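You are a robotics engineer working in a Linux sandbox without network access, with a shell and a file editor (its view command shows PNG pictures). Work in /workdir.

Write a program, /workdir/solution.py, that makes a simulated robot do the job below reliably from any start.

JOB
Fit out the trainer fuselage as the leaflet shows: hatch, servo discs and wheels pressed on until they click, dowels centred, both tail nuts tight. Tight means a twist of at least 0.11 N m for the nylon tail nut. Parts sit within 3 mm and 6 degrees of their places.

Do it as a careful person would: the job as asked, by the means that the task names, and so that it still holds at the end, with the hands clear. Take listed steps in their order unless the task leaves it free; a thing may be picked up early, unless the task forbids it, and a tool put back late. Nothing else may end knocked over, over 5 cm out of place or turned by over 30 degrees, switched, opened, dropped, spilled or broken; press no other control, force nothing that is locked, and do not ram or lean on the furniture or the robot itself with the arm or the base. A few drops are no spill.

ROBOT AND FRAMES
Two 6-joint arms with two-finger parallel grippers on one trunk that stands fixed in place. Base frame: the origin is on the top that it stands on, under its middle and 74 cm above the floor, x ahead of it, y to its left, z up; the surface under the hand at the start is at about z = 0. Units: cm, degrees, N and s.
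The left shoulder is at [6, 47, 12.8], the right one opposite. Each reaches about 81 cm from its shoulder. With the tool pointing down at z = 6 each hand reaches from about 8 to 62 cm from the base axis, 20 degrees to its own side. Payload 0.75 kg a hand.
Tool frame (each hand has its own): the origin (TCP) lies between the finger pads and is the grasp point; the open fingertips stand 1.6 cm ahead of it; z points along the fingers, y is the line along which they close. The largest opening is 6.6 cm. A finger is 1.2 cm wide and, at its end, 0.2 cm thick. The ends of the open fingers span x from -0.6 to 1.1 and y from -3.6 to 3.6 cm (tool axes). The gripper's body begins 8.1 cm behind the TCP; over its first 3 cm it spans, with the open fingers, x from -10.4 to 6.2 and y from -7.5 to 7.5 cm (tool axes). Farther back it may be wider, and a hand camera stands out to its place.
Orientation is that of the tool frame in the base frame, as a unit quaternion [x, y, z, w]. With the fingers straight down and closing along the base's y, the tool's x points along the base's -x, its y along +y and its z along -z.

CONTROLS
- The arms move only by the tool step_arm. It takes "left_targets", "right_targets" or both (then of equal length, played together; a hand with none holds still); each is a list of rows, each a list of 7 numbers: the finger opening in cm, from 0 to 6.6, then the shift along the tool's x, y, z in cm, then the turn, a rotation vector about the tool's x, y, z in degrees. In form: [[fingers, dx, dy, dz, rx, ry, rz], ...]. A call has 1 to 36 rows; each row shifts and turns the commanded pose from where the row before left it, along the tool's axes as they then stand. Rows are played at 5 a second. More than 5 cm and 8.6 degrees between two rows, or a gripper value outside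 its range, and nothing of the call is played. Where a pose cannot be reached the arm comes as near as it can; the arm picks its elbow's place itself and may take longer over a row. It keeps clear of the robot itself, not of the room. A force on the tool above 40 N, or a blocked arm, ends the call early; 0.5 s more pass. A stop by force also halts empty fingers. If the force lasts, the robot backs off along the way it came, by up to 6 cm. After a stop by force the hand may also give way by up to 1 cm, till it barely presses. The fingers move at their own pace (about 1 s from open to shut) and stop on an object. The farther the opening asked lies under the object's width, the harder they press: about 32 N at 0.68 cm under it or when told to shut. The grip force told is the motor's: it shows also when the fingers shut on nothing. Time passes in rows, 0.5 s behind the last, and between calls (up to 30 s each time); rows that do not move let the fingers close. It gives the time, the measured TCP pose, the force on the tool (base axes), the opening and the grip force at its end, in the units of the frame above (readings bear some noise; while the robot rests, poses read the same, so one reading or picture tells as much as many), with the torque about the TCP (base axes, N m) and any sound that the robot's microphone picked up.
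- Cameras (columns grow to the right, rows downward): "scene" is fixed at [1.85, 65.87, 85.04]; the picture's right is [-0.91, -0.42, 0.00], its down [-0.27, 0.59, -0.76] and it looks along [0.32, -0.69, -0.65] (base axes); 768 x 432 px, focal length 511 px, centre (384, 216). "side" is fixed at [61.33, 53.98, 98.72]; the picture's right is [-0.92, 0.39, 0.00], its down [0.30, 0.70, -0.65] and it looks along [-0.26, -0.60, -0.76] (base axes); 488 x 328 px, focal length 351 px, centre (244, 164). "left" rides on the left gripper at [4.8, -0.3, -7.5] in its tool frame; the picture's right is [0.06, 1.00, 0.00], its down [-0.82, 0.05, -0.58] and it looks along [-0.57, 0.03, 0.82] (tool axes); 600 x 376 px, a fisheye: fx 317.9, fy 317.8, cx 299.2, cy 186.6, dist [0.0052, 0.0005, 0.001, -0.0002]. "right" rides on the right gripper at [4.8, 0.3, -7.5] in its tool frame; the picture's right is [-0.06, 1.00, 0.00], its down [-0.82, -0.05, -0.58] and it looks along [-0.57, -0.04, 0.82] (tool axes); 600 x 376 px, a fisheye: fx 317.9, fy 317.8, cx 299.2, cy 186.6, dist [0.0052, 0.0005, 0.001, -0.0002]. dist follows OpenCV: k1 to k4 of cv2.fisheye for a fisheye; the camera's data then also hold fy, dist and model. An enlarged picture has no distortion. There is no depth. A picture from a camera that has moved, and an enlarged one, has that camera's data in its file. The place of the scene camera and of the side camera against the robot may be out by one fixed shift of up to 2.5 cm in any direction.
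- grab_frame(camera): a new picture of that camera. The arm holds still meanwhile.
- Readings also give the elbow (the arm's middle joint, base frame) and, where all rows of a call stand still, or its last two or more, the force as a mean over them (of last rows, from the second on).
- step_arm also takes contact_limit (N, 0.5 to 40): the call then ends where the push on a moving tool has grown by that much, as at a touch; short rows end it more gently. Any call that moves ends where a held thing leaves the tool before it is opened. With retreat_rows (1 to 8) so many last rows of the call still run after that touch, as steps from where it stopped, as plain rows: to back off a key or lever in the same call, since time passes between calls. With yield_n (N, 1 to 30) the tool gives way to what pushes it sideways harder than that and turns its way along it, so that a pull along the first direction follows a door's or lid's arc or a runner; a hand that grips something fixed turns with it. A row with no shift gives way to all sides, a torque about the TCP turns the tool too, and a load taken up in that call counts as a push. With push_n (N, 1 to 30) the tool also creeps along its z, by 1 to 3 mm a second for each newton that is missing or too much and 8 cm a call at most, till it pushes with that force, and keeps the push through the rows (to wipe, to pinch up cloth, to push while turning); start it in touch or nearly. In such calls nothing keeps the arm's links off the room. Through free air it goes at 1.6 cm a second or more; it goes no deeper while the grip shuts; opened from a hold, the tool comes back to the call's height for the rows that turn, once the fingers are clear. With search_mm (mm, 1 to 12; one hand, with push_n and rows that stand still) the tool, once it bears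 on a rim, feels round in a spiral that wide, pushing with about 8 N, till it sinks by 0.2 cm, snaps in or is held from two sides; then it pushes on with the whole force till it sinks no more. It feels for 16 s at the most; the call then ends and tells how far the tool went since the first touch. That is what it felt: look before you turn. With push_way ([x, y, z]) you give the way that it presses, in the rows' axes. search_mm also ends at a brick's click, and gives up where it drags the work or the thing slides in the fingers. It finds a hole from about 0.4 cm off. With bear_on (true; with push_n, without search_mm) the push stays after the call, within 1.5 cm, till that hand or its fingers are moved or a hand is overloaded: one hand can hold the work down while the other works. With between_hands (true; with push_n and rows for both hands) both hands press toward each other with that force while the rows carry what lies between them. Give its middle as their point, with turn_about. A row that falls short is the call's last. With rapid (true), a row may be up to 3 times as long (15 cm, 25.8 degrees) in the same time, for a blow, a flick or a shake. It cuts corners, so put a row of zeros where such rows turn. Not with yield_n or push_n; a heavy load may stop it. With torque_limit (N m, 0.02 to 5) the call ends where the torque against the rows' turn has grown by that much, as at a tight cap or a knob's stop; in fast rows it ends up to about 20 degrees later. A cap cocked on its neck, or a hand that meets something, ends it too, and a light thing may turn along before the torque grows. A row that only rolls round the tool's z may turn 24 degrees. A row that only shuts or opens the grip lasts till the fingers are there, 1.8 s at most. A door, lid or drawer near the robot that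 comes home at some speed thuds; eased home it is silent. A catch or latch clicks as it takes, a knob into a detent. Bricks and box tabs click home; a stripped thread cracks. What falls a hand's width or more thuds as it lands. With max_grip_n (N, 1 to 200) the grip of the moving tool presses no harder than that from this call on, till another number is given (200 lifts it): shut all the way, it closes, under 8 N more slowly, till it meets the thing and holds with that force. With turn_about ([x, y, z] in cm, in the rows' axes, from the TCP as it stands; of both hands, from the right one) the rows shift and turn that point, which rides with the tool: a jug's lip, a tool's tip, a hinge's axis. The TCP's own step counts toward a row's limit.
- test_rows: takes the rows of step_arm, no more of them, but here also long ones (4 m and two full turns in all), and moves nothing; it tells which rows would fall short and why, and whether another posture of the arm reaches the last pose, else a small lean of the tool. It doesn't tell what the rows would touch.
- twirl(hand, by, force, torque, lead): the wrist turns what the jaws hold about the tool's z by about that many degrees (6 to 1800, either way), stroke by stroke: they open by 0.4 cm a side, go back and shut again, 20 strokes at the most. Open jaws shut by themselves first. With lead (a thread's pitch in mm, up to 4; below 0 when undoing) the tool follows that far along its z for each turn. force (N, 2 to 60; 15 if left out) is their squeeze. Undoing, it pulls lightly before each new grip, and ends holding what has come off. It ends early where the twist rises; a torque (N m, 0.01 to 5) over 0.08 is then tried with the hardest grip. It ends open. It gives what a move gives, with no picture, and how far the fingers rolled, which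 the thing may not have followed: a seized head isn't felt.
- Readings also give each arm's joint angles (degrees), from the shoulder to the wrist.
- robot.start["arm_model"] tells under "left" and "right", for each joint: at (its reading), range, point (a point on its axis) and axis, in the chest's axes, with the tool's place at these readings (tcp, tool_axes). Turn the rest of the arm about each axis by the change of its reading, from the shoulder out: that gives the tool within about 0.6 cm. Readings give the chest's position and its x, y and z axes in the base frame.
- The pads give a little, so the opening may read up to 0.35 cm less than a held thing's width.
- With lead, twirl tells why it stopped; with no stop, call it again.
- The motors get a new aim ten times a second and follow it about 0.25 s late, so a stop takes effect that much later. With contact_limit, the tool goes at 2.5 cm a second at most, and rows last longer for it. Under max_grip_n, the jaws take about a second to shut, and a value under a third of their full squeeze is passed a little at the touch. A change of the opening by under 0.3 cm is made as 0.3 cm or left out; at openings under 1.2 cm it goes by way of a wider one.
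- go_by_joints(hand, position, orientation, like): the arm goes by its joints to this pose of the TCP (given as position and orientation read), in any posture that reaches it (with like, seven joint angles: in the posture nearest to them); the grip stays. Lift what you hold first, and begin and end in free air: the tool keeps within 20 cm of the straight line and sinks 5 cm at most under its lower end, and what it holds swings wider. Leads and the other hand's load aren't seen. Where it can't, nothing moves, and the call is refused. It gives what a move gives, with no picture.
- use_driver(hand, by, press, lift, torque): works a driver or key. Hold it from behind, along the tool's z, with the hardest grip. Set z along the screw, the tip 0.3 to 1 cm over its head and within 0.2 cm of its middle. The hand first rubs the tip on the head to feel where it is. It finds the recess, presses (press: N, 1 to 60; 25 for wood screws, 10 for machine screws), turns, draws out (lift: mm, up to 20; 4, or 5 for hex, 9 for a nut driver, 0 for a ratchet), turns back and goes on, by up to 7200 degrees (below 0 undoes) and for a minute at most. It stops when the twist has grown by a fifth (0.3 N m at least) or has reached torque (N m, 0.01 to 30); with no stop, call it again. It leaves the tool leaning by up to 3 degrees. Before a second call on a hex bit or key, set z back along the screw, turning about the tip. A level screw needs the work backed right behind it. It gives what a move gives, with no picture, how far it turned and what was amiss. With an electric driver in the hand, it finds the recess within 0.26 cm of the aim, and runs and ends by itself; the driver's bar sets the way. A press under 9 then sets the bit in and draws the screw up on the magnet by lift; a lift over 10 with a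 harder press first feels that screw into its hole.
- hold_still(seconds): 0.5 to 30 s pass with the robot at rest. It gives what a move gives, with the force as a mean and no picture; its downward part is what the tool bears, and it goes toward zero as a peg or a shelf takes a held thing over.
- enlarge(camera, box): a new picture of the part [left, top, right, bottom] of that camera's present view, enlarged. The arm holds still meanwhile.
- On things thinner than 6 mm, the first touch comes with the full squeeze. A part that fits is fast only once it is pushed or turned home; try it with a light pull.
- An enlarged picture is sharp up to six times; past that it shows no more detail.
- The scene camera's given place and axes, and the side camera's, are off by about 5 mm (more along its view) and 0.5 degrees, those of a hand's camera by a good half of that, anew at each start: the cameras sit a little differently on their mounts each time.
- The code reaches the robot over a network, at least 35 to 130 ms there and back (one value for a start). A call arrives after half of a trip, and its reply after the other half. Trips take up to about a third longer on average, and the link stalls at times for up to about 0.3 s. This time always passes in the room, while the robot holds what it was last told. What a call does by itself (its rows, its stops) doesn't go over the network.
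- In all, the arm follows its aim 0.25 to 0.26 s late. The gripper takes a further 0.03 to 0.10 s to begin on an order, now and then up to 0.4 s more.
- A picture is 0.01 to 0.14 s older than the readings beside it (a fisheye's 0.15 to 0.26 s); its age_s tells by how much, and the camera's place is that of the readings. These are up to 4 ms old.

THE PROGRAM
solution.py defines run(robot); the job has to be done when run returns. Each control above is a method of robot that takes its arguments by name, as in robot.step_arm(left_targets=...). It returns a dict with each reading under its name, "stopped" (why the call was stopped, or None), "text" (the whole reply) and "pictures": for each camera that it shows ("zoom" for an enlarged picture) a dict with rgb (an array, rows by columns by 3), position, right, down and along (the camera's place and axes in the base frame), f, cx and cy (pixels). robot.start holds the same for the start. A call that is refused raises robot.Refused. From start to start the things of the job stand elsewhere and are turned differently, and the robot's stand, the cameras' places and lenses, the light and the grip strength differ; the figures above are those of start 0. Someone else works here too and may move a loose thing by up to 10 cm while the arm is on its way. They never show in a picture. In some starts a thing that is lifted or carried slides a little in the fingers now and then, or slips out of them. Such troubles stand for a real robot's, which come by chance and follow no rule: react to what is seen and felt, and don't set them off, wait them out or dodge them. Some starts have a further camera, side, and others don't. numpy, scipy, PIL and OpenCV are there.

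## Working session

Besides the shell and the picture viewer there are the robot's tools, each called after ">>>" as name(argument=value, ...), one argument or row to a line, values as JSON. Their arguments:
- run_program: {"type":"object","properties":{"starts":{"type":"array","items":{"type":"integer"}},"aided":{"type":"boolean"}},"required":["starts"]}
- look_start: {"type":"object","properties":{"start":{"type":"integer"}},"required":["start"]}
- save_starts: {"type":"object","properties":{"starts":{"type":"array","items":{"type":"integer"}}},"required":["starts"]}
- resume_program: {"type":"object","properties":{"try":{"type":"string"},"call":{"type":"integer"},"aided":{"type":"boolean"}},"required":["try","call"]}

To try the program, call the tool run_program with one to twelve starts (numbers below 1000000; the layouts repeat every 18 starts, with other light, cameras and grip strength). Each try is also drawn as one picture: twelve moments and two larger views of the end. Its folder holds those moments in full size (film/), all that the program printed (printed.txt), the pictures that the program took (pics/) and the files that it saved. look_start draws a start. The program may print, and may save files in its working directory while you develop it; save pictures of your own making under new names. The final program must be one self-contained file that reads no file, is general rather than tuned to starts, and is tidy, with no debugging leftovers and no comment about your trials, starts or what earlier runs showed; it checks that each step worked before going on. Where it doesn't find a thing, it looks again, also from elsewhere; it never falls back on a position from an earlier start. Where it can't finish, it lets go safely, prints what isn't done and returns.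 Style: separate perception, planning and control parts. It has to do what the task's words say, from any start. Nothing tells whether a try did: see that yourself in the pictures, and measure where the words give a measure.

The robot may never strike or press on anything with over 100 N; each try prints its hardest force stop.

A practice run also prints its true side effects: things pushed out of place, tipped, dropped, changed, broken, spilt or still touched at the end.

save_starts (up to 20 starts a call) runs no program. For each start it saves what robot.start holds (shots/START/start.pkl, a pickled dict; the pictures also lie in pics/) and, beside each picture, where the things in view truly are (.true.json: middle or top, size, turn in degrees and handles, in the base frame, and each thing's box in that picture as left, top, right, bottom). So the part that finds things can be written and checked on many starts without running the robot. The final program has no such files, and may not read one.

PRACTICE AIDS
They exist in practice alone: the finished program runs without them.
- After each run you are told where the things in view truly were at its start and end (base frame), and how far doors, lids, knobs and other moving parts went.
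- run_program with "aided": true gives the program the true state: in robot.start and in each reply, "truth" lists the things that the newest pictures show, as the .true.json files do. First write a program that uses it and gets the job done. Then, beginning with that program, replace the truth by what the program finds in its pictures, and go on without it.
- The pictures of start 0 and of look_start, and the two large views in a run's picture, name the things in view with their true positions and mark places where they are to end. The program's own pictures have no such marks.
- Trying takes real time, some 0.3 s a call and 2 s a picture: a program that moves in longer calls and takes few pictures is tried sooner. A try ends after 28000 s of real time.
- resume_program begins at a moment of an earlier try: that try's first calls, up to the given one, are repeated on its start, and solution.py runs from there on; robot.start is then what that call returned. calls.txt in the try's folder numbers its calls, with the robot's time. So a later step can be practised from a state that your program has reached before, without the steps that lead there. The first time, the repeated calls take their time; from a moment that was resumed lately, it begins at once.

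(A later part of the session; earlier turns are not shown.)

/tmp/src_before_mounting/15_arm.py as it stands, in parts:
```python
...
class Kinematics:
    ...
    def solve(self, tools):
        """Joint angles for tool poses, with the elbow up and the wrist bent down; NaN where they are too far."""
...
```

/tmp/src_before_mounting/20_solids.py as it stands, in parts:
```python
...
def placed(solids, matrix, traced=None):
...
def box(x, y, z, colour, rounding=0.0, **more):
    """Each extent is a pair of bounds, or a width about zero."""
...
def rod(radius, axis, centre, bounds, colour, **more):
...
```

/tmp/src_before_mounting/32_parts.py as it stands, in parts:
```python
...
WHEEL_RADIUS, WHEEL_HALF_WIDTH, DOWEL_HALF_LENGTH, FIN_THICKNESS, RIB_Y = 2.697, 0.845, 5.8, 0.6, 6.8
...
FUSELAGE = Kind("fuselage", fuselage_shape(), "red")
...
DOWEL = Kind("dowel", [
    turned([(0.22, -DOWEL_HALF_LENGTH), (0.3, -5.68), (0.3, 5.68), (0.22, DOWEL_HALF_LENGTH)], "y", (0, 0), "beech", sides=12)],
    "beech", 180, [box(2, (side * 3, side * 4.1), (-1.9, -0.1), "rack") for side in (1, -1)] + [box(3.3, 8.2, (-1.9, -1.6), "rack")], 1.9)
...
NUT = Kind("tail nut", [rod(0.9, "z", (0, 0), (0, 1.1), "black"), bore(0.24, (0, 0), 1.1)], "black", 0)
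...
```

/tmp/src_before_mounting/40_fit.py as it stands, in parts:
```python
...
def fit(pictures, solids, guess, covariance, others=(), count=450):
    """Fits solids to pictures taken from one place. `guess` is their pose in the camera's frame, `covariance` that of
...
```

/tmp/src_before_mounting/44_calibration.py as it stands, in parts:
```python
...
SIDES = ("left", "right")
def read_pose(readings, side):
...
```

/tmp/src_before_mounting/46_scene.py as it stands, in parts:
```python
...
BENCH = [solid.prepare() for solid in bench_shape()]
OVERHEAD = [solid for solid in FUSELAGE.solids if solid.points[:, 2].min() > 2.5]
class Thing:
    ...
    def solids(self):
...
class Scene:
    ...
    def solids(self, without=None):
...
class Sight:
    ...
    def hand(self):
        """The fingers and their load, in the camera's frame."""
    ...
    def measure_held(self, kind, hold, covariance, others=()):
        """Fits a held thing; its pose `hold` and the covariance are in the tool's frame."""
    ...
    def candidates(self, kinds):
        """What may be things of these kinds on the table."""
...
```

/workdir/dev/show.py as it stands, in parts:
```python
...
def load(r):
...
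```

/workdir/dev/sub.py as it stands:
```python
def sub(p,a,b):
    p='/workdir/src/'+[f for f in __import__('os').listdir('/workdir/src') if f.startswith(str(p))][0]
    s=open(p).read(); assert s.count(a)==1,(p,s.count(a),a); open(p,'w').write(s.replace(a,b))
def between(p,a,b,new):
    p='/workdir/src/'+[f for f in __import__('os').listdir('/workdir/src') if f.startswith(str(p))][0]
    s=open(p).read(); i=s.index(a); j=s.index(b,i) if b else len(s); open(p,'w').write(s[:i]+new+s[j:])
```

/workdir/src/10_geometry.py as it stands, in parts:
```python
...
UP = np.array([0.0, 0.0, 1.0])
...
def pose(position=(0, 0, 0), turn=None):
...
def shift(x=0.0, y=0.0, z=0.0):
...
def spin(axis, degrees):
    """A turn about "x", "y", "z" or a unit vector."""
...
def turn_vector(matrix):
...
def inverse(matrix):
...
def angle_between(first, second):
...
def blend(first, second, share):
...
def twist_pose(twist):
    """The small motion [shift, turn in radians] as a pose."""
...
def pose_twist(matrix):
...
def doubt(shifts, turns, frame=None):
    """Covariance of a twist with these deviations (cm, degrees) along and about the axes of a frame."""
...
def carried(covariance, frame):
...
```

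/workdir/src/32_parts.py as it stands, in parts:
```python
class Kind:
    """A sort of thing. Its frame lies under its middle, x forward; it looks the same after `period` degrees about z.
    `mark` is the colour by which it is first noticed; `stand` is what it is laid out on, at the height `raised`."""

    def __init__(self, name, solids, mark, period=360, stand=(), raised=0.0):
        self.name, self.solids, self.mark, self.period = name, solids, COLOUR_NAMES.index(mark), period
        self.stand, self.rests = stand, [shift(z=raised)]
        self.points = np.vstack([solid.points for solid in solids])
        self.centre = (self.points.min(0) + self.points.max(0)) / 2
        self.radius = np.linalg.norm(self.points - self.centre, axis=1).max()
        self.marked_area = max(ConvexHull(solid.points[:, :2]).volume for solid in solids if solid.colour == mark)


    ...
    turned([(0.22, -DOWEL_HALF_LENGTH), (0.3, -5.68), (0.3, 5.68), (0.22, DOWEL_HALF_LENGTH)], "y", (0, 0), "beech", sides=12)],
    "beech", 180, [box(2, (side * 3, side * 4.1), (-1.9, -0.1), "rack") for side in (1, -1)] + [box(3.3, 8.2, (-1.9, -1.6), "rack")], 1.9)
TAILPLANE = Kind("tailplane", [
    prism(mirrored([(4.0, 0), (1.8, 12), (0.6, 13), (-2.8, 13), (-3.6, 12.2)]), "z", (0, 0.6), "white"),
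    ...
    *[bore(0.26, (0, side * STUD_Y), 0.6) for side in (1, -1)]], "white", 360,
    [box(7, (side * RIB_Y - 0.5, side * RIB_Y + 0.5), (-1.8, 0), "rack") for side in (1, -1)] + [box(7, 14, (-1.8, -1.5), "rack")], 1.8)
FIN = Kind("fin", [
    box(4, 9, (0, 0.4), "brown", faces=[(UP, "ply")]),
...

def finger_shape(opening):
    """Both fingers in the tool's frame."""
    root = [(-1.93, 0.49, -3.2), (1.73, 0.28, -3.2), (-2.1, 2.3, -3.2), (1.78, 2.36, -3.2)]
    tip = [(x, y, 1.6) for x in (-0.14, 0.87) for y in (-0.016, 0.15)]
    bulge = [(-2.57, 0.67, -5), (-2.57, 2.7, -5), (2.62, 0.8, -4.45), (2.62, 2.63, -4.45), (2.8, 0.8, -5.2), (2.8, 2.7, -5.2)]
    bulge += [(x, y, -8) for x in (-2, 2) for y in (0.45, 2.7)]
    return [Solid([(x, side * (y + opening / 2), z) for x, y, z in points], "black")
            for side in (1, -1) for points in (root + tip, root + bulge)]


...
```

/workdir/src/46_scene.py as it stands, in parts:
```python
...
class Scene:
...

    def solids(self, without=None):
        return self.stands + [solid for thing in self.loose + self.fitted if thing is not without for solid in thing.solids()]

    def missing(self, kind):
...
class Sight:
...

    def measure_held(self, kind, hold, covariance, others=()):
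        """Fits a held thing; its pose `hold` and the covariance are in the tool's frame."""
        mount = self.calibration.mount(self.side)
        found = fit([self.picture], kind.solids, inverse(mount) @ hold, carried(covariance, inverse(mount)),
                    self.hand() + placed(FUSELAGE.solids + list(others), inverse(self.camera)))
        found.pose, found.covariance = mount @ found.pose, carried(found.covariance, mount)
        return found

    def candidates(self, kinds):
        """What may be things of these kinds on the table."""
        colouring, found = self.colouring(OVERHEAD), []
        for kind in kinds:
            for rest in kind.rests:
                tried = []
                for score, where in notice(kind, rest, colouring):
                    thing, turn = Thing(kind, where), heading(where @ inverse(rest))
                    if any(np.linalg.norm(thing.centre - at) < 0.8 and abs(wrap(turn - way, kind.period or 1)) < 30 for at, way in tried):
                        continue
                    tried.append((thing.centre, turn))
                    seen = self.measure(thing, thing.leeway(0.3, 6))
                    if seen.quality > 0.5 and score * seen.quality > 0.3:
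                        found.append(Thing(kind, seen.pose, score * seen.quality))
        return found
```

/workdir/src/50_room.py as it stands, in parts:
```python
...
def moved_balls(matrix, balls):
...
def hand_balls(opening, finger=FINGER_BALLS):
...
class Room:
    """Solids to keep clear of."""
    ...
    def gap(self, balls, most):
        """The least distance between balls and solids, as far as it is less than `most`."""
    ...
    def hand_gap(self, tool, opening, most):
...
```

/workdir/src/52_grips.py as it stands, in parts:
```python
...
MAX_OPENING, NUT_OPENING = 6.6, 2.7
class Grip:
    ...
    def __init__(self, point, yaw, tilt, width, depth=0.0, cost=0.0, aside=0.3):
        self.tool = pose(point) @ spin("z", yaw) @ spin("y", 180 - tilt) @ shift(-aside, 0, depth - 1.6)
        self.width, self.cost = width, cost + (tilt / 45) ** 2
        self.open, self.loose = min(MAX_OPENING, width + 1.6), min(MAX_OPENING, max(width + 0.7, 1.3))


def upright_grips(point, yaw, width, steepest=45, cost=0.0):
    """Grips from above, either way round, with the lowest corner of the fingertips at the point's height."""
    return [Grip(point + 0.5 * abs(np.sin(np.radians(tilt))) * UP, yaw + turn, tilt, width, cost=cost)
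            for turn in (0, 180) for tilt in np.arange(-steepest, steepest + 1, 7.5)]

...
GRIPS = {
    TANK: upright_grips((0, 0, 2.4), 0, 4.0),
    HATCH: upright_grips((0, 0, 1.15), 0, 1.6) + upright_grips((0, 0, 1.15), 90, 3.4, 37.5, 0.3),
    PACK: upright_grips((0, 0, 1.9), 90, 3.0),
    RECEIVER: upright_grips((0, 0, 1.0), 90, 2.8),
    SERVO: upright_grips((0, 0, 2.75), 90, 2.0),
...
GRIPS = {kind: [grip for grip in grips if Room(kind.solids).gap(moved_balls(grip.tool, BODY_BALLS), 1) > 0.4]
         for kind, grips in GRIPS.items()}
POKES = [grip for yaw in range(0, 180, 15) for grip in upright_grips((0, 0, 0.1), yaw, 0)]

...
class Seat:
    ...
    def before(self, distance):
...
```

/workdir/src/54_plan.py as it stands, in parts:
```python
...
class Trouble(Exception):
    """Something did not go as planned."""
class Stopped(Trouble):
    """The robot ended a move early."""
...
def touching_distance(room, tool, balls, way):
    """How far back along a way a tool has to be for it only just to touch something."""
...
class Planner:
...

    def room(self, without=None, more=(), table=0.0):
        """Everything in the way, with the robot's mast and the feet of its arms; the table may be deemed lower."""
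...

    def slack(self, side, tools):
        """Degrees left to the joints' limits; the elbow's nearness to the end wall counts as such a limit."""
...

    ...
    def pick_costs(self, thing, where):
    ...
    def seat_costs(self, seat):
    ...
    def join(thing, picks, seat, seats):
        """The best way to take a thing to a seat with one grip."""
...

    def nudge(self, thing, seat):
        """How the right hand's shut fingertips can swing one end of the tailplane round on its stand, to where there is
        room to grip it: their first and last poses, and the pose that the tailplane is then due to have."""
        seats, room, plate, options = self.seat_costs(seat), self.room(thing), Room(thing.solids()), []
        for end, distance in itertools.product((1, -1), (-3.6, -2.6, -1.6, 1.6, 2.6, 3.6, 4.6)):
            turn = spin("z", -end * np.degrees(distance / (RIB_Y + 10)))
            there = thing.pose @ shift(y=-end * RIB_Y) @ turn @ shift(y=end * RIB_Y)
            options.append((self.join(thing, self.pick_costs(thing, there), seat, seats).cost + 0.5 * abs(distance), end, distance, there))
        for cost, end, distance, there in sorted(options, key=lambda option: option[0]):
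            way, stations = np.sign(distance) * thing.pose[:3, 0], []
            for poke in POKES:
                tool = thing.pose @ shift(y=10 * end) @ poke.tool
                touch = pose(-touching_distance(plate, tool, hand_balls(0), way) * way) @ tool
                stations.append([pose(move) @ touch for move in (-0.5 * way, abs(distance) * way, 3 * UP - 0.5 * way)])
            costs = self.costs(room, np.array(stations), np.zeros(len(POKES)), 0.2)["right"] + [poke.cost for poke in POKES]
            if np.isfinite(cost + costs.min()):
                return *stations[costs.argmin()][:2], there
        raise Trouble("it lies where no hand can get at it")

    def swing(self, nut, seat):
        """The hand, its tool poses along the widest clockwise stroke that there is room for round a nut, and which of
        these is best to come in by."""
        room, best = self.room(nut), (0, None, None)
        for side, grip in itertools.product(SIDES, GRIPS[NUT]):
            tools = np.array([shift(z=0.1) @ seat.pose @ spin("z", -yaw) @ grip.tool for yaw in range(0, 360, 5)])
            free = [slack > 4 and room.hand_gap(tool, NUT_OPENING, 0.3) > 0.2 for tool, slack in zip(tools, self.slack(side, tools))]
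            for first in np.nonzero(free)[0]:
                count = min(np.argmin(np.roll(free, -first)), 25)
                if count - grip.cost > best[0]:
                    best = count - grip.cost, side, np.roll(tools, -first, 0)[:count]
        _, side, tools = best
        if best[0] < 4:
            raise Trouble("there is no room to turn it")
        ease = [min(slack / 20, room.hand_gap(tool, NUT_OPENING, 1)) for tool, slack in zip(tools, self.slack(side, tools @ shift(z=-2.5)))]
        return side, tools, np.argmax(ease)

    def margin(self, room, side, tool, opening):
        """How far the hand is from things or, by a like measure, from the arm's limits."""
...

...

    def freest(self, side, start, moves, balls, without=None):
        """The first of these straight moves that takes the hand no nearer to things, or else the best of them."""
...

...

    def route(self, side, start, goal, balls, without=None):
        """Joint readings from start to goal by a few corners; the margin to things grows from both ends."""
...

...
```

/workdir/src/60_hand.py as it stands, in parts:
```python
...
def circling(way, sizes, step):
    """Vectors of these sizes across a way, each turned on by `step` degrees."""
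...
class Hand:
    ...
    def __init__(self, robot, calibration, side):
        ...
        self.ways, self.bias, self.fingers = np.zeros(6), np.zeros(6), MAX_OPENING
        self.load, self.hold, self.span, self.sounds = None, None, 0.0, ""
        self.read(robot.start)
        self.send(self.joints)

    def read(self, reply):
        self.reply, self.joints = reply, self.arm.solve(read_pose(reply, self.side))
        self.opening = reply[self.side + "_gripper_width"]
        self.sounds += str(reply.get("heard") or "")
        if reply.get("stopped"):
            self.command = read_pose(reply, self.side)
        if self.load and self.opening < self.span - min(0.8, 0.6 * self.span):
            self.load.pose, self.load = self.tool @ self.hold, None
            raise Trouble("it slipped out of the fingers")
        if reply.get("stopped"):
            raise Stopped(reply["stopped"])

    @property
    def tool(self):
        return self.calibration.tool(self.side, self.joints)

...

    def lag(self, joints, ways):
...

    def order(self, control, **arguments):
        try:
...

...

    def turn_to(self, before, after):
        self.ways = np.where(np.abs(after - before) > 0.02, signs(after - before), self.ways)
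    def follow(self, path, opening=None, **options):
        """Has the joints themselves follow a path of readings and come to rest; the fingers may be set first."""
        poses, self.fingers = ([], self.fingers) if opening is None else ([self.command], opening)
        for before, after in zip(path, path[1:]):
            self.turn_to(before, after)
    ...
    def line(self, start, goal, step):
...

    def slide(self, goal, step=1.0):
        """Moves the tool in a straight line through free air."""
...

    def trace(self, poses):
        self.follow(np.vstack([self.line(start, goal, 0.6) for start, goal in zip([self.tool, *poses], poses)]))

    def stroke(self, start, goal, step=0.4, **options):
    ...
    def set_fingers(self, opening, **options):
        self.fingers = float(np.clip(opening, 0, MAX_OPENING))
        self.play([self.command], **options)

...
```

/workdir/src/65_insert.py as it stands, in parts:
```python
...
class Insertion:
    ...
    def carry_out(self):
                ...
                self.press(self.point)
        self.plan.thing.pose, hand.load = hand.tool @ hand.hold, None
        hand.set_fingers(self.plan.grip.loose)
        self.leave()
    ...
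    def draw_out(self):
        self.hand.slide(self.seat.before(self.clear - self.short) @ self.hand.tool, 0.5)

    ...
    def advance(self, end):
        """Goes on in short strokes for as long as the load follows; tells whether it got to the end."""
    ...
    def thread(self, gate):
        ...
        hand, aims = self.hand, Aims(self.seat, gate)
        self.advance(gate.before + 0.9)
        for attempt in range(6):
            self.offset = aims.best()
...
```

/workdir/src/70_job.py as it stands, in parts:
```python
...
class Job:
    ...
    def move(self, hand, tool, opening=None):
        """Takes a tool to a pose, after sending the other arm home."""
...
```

```bash
cd /workdir; cp -r src /tmp/src_0840; cat > /tmp/e1.py <<'E'
exec(open('/workdir/dev/sub.py').read())
# ---- hand: the commanded pose is set afresh after a move that ended early
between(60,'    def read(self, reply):','    @property\n    def tool','''    def read(self, reply):
        self.reply, self.joints = reply, self.arm.solve(read_pose(reply, self.side))
        self.opening = reply[self.side + "_gripper_width"]
        self.sounds += str(reply.get("heard") or "")
        if self.load and self.opening < self.span - min(0.8, 0.6 * self.span):
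            self.release()
            raise Trouble("it slipped out of the fingers")
        if reply.get("stopped"):
            raise Stopped(reply["stopped"])

    def release(self):
        self.load.pose, self.load = self.tool @ self.hold, None

''')
between(60,'    def order(self','    def turn_to','''    def order(self, control, command, **arguments):
        """Makes a call that leaves the robot with this commanded pose, unless it ends early."""
        try:
            reply = control(**arguments)
        except self.robot.Refused:
            raise Trouble("out of reach")
        short = "out of reach" in reply["text"]
        self.command = None if short or reply.get("stopped") else command
        self.read(reply)
        if short:
            raise Trouble("out of reach")

    def commanded(self):
        """The pose last commanded; after a move that ended early, the arm is told afresh to stay where it is."""
        if self.command is None:
            with contextlib.suppress(Trouble):
                self.send(self.joints)
        return read_pose(self.reply, self.side) if self.command is None else self.command

    def send(self, joints):
        """Has the joints go straight to these readings, which is the most exact way to make a short move."""
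        self.aim, goal = joints, self.arm.tool(joints - self.lag(joints, self.ways))
        self.order(self.robot.go_by_joints, goal, hand=self.side, position=goal[:3, 3].tolist(),
                   orientation=Rotation.from_matrix(goal[:3, :3]).as_quat().tolist(), like=self.reply[self.side + "_joint angles"])

    def play(self, poses, **options):
        """Sends poses (as the robot reads them) in rows."""
        stops = [self.commanded()]
        for start, goal in zip(stops + poses, poses):
            count = int(max(np.linalg.norm(goal[:3, 3] - start[:3, 3]) / 4.8, angle_between(start, goal) / 8.3)) + 1
            stops += [blend(start, goal, n / count) for n in range(1, count + 1)]
        for first in range(0, len(stops) - 1, 36):
            some = stops[first:first + 37]
            steps = [inverse(start) @ goal for start, goal in zip(some, some[1:])]
            rows = [[float(v) for v in (self.fingers, *step[:3, 3], *np.degrees(turn_vector(step)))] for step in steps]
            self.order(self.robot.step_arm, some[-1], **{self.side + "_targets": rows}, **options)

''')
sub(60,'''        poses, self.fingers = ([], self.fingers) if opening is None else ([self.command], opening)
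''','''        here = self.commanded()
        poses, self.fingers = ([], self.fingers) if opening is None else ([here], opening)
''')
sub(60,"self.play([self.command], **options)","self.play([self.commanded()], **options)")
sub(60,'''        self.load, self.hold, self.span, self.sounds = None, None, 0.0, ""
''','''        self.load, self.hold, self.span, self.sounds, self.command, self.aim = None, None, 0.0, "", None, None
''')
sub(60,'''        self.read(robot.start)
        self.send(self.joints)
''','''        self.read(robot.start)
''')
sub(60,'''    def trace(self, poses):
        self.follow(np.vstack([self.line(start, goal, 0.6) for start, goal in zip([self.tool, *poses], poses)]))
''','''    def trace(self, poses, step=0.6):
        """Moves the tool through free air, in straight lines from pose to pose."""
        self.follow(np.vstack([self.line(start, goal, step)[bool(n):] for n, (start, goal) in enumerate(zip([self.tool, *poses], poses))]))
''')
between(60,'    def slide(self','    def trace','')
sub(65,"self.hand.slide(self.seat.before(self.clear - self.short) @ self.hand.tool, 0.5)","self.hand.trace([self.seat.before(self.clear - self.short) @ self.hand.tool])")
sub(65,"        self.plan.thing.pose, hand.load = hand.tool @ hand.hold, None\n","        hand.release()\n")
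sub(65,"        self.advance(gate.before + 0.9)\n",'''        if not self.advance(gate.before + 0.9):
            raise Trouble("it sticks in the first hole")
''')
# ---- planner
between(54,'    def room(self','    def slack','''    def room(self, without=None, table=0.0, stands=True):
        """Everything in the way, with the robot's mast and the feet of its arms; the table may be deemed lower."""
        robot = [rod(5.8, "z", (0, 0), (0, 9), "black", sides=12), rod(2.6, "z", (0, 0), (0, 110), "black", sides=8)]
        robot += [rod(radius, "z", arm.shoulder[:2], (0, top), "black", sides=12)
                  for arm in self.calibration.arms.values() for radius, top in ((11.7, 2.5), (8.5, 15))]
        return Room(placed(BENCH[:1], shift(z=table)) + BENCH[1:] + FUSELAGE.solids + self.scene.solids(without, stands)
                    + placed(robot, inverse(self.calibration.fuselage)))

''')
sub(46,'''    def solids(self, without=None):
        return self.stands + [solid for thing in self.loose + self.fitted if thing is not without for solid in thing.solids()]
''','''    def solids(self, without=None, stands=True):
        things = [thing for thing in self.loose + self.fitted if thing is not without]
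        return self.stands * stands + [solid for thing in things for solid in thing.solids()]
''')
between(54,'    def freest(self','    def route','''    def freest(self, room, side, start, ways, balls):
        """The first of these ways from pose to pose that takes the hand no nearer to things, or else the best of them."""
        now, ranks = min(self.gap(room, side, self.calibration.joints(side, start), balls, 1) - 0.1, 0.6), []
        for way in ways:
            poses = [blend(first, last, share) for first, last in zip([start, *way], way) for share in (0.25, 0.5, 0.75, 1)]
            path = self.calibration.joints(side, np.array(poses))
            if self.calibration.arms[side].slack(path).min() > -4:
                ranks.append((min(self.gap(room, side, joints, balls, now) for joints in path), way))
                if ranks[-1][0] >= now:
                    return way
        return max(ranks, key=lambda rank: rank[0], default=(0, [start]))[1]

    def lift(self, side, tool, balls, thing):
        """Straight up or, from under something, a little way up and then out to a side."""
        ways = [[(0, 0, 3.5)], [(0, 0, 2.5)], [(0, 0, 1.5)]]
        ways[2:2] = [[(0, 0, 0.7), (x, y, 0.8), (x, y, 3)] for x, y, _ in circling(UP, np.repeat([1.5, 3], 8), 45)]
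        return self.freest(self.room(thing, -9, False), side, tool, [[pose(move) @ tool for move in way] for way in ways], balls)

    def withdrawal(self, side, tool, balls, distance):
        ways = [[goal] for share in (1, 0.6, 0.3) for goal in (tool @ shift(z=-share * distance), shift(z=share * distance) @ tool)]
        return self.freest(self.room(), side, tool, ways, balls)

''')
between(54,'    def nudge(self','    def margin','''    def nudge(self, thing, seat):
        """How the right hand's shut fingertips can swing one end of the tailplane a step round on its stand, to where there
        is room to grip it: their first and last poses, and the pose that the tailplane is then due to have."""
        seats, room, plate, stands = self.seat_costs(seat), self.room(thing), Room(thing.solids()), Room(self.scene.stands)
        swung = lambda end, distance: (thing.pose @ shift(y=-end * RIB_Y) @ spin("z", -end * np.degrees(distance / (RIB_Y + 10)))
                                       @ shift(y=end * RIB_Y))
        steady = lambda where: all(stands.gap(moved_balls(where, np.array([[x, 0, -1.65, 0]])), 1) < 0 for x in (-1.5, 0.8))
        options = [(self.join(thing, self.pick_costs(thing, swung(end, distance)), seat, seats).cost + 0.5 * abs(distance), end, distance)
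                   for end in (1, -1) for distance in (-3.6, -2.6, -1.6, 1.6, 2.6, 3.6, 4.6) if steady(swung(end, distance))]
        for cost, end, distance in sorted(options):
            way, step, stations = np.sign(distance) * thing.pose[:3, 0], min(abs(distance), 2.2), []
            for poke in POKES:
                tool = thing.pose @ shift(y=10 * end) @ poke.tool
                touch = pose(-touching_distance(plate, tool, hand_balls(0), way) * way) @ tool
                stations.append([pose(move) @ touch for move in (-0.5 * way, step * way + 0.25 * UP, 3 * UP - 0.5 * way)])
            costs = self.costs(room, np.array(stations), np.zeros(len(POKES)), 0.2)["right"] + [poke.cost for poke in POKES]
            if np.isfinite(cost + costs.min()):
                return *stations[costs.argmin()][:2], swung(end, np.sign(distance) * step)
        raise Trouble("it lies where no hand can get at it")

    def swings(self, nut, seat):
        """Clockwise strokes that there is room for round a nut, the best first: the hand, its tool poses, and which of
        these is best to come in by."""
        room, found = self.room(nut), []
        for side, grip in itertools.product(SIDES, GRIPS[NUT]):
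            tools = np.array([shift(z=0.1) @ seat.pose @ spin("z", -yaw) @ grip.tool for yaw in range(0, 360, 5)])
            joints = self.calibration.joints(side, tools)
            smooth = np.abs(joints - np.roll(joints, 1, 0)).max(1) < 14
            free = [fine and room.hand_gap(tool, NUT_OPENING, 0.3) > 0.2 for tool, fine in zip(tools, smooth & (self.slack(side, tools) > 4))]
            counts = [min(np.argmin(np.roll(free, -first)), 25) for first in range(len(tools))]
            if max(counts) > 4:
                found.append((max(counts) - 3 * grip.cost, side, np.roll(tools, -np.argmax(counts), 0)[:max(counts)]))
        for _, side, tools in sorted(found, key=lambda option: -option[0]):
            slacks = self.slack(side, tools @ shift(z=-2.5))
            yield side, tools, np.argmax([min(slack / 20, room.hand_gap(tool, NUT_OPENING, 1)) for tool, slack in zip(tools, slacks)])

''')
sub(52,"upright_grips((0, 0, 0.1), yaw, 0)]","upright_grips((0, 0, -0.25), yaw, 0)]")
sub(52,'''        self.open, self.loose = min(MAX_OPENING, width + 1.6), min(MAX_OPENING, max(width + 0.7, 1.3))
''','''        self.open, self.loose = min(MAX_OPENING, width + 1.6), min(MAX_OPENING, max(width + 0.7, 1.3))

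    def squared(self, hold):
        """The pads square a part up as they shut: it stays off its due pose only along them and about the line between them."""
        twist = pose_twist(inverse(PADS) @ hold @ self.tool @ PADS) * [1, 0, 1, 0, 1, 0]
        return PADS @ twist_pose(twist) @ inverse(PADS) @ inverse(self.tool)
''')
sub(32,'''def finger_shape(opening):''','''PADS = shift(0.3, 0, 1.2)


def finger_shape(opening):''')
sub(32,"self.stand, self.rests = stand, [shift(z=raised)]","self.stand, self.rests = stand, [shift(z=raised), *fallen]")
sub(32,"stand=(), raised=0.0):","stand=(), raised=0.0, fallen=()):")
sub(32,'''`stand` is what it is laid out on, at the height `raised`."""''','''`stand` is what it is laid out on, at the height `raised`;
    `fallen` are the other ways in which it can lie on the table."""''')
sub(32,'''[box(3.3, 8.2, (-1.9, -1.6), "rack")], 1.9)''','''[box(3.3, 8.2, (-1.9, -1.6), "rack")],
    1.9, [shift(z=0.3)])''')
sub(32,'''[box(7, 14, (-1.8, -1.5), "rack")], 1.8)''','''[box(7, 14, (-1.8, -1.5), "rack")],
    1.8, [shift()])''')
# ---- perception of the load
between(46,'    def measure_held(self','    def candidates','''    def measure_held(self, kind, hold, along, about, others):
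        """Fits a held thing whose pose in the tool's frame may be off along the pads and about the line between them."""
        mount, covariance = self.calibration.mount(self.side), doubt([along, 0.1, along], [2, about, 2], PADS)
        found = fit([self.picture], kind.solids, inverse(mount) @ hold, carried(covariance, inverse(mount)),
                    self.hand() + placed(FUSELAGE.solids + list(others), inverse(self.camera)))
        found.pose = mount @ found.pose
        return found

    def find_held(self, kind, hold, others):
        """Fits a held thing, allowing for more of a slide the less well it fits; a rod is also tried at other pitches."""
        held = self.measure_held(kind, hold, 0.15, 2.5, others)
        for enough, along, about in ((0.85, 0.5, 8), (0.5, 1.0, 20)):
            if held.quality < enough:
                slid = self.measure_held(kind, hold, along, about, others)
                held = slid if slid.quality > max(held.quality + 0.06, 0.5) else held
        support = lambda found: (found.quality - 0.45) * found.count
        for _ in range(4 if kind is DOWEL or held.quality < 0.5 else 0):
            pitched = [PADS @ spin("y", pitch) @ inverse(PADS) @ held.pose for pitch in (-8, -6, -4, -2, 2, 4, 6, 8)]
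            best = max((self.measure_held(kind, guess, 0.1, 1, others) for guess in pitched), key=support)
            if support(best) < max(1.08 * support(held), support(held) + 5, 0):
                break
            held = best
        return held

''')
sub(46,'''    def candidates(self, kinds):
        """What may be things of these kinds on the table."""
        colouring, found = self.colouring(OVERHEAD), []
        for kind in kinds:
            for rest in kind.rests:''','''    def candidates(self, kinds, as_laid_out=False):
        """What may be things of these kinds on the table."""
        colouring, found = self.colouring(OVERHEAD), []
        for kind in kinds:
            for rest in kind.rests[:1] if as_laid_out else kind.rests:''')
E
python /tmp/e1.py; grep -n "slide(\|\.command\|measure_held\|\.swing(\|circling" src/*.py; cat dev/show.py | head -50
```

```text
src/46_scene.py:108:    def measure_held(self, kind, hold, along, about, others):
src/46_scene.py:118:        held = self.measure_held(kind, hold, 0.15, 2.5, others)
src/46_scene.py:121:                slid = self.measure_held(kind, hold, along, about, others)
src/46_scene.py:126:            best = max((self.measure_held(kind, guess, 0.1, 1, others) for guess in pitched), key=support)
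src/54_plan.py:236:        ways[2:2] = [[(0, 0, 0.7), (x, y, 0.8), (x, y, 3)] for x, y, _ in circling(UP, np.repeat([1.5, 3], 8), 45)]
src/60_hand.py:10:def circling(way, sizes, step):
src/60_hand.py:22:        self.load, self.hold, self.span, self.sounds, self.command, self.aim = None, None, 0.0, "", None, None
src/60_hand.py:58:        self.command = None if short or reply.get("stopped") else command
src/60_hand.py:65:        if self.command is None:
src/60_hand.py:68:        return read_pose(self.reply, self.side) if self.command is None else self.command
src/60_hand.py:78:        stops = [self.commanded()]
src/60_hand.py:93:        here = self.commanded()
src/60_hand.py:169:        nudges = circling(way, nudge * np.array([0, 0.5, 1, 1, 1, 1, 1, 0.75, 0.4, 0, 0]), 72)
src/60_hand.py:176:        moves = circling(way, reach * np.r_[0, np.linspace(0.25, 1, 31), 0.6, 0.3, 0, 0], 30)
src/60_hand.py:181:        self.play([self.commanded()], **options)
src/70_job.py:115:            held = sight.measure_held(kind, hand.hold, doubt(0.15, 2.5, tip), others)
src/70_job.py:118:                    slid = sight.measure_held(kind, hand.hold, doubt([along, 0.1, along], [2.5, about, 2.5], tip), others)
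src/70_job.py:139:        hand.slide(shift(z=4) @ hand.tool)
src/70_job.py:152:        hand.slide(self.planner.withdrawal(hand.side, hand.tool, hand.balls(), distance))
src/70_job.py:183:        side, tools, entry = self.planner.swing(nut, seat)
src/70_job.py:231:            hand.slide(self.planner.lift(hand.side, hand.tool, hand.balls(), plan.thing))
exec(open('/workdir/dev/common.py').read())
KN={k.name:k for k in [FUSELAGE,*KIT]}
def load(r):
    d=sorted(glob.glob(f'/workdir/runs/{r}*'),key=len)[0]; return pickle.load(open(d+'/log.pkl','rb'))
def pic(L,n):
    s=[l for l in L if l['kind']=='sight'][n]; return Picture({**s['data'],'rgb':cv2.imdecode(s['data']['rgb'],1)})
def overlay(L,n,gamma=0.8):
    p=pic(L,n); s=[l for l in L if l['kind']=='sight'][n]; img=(255*(p.rgb/255.)**gamma).astype(np.uint8)
    for l in L:
        if l['kind']=='fit' and l['sight']==n:
            sol=KN[l['name']].solids if l['name'] in KN else finger_shape(s['opening'])
            img=draw(p,placed(sol,l['pose']),img=img,count=300,col=(255,0,255) if l['name']!='fuselage' else (0,255,0))
    img=np.ascontiguousarray(img[::-1,::-1]); cv2.putText(img,str(n),(5,20),0,.7,(255,255,0),2); return img
def text(L,a=0,b=9999):
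    for i,l in enumerate(L):
        if not a<=i<b: continue
        by='/'.join(l.get('by','').split('/')[-3:])
        if l['kind']=='play':
            r=l['reply']; s=l['side']; T=l['tool']
            print(i,f"t{r['t']} {s[0]} {by} n{l['n']}",l['options'] or '','tip',apply(T,[.3,0,1.6]),'lag',l['joints']-l['aim'],''.join('-+'[int(w>0)] for w in l['ways']),'F',np.array(r[s+'_force']),f"o{r[s+'_gripper_width']}",r['stopped'] or '',r.get('heard') or '')
        elif l['kind']=='fit':
            d=inverse(l['guess'])@l['pose']; c=KN[l['name']].centre if l['name'] in KN and l['name']!='fuselage' else inverse(l['guess'])[:3,:]@[0,0,12,1]
            print(i,f"  fit s{l['sight']} {l['name']} q{l['quality']:.2f} n{l['count']} s{l['surprise']:.1f} d",apply(d,c)-c,np.degrees(turn_vector(d)))
        elif l['kind']=='checkpoint': print(i,'==',l['name'],'call',l['call'])
        elif l['kind']=='call': print(i,l['name'],l['args'],l['reply']['text'][:l['reply']['text'].find('t: ')][:400],l['reply'].get('heard'))
        elif l['kind']=='homed': print(i,'  homed',l['miss'])
        elif l['kind']=='print': print(i,'>>',l['text'][:200])
if __name__=='__main__':
    L=load(sys.argv[1])
    if len(sys.argv)>2 and sys.argv[2]=='p': 
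        ns=list(map(int,sys.argv[3:])); sheet([overlay(L,n) for n in ns],'/workdir/v/a.png',3 if len(ns)!=4 else 2,1 if len(ns)<=6 else .8,rot=False)
    else: text(L,*map(int,sys.argv[2:]))
```

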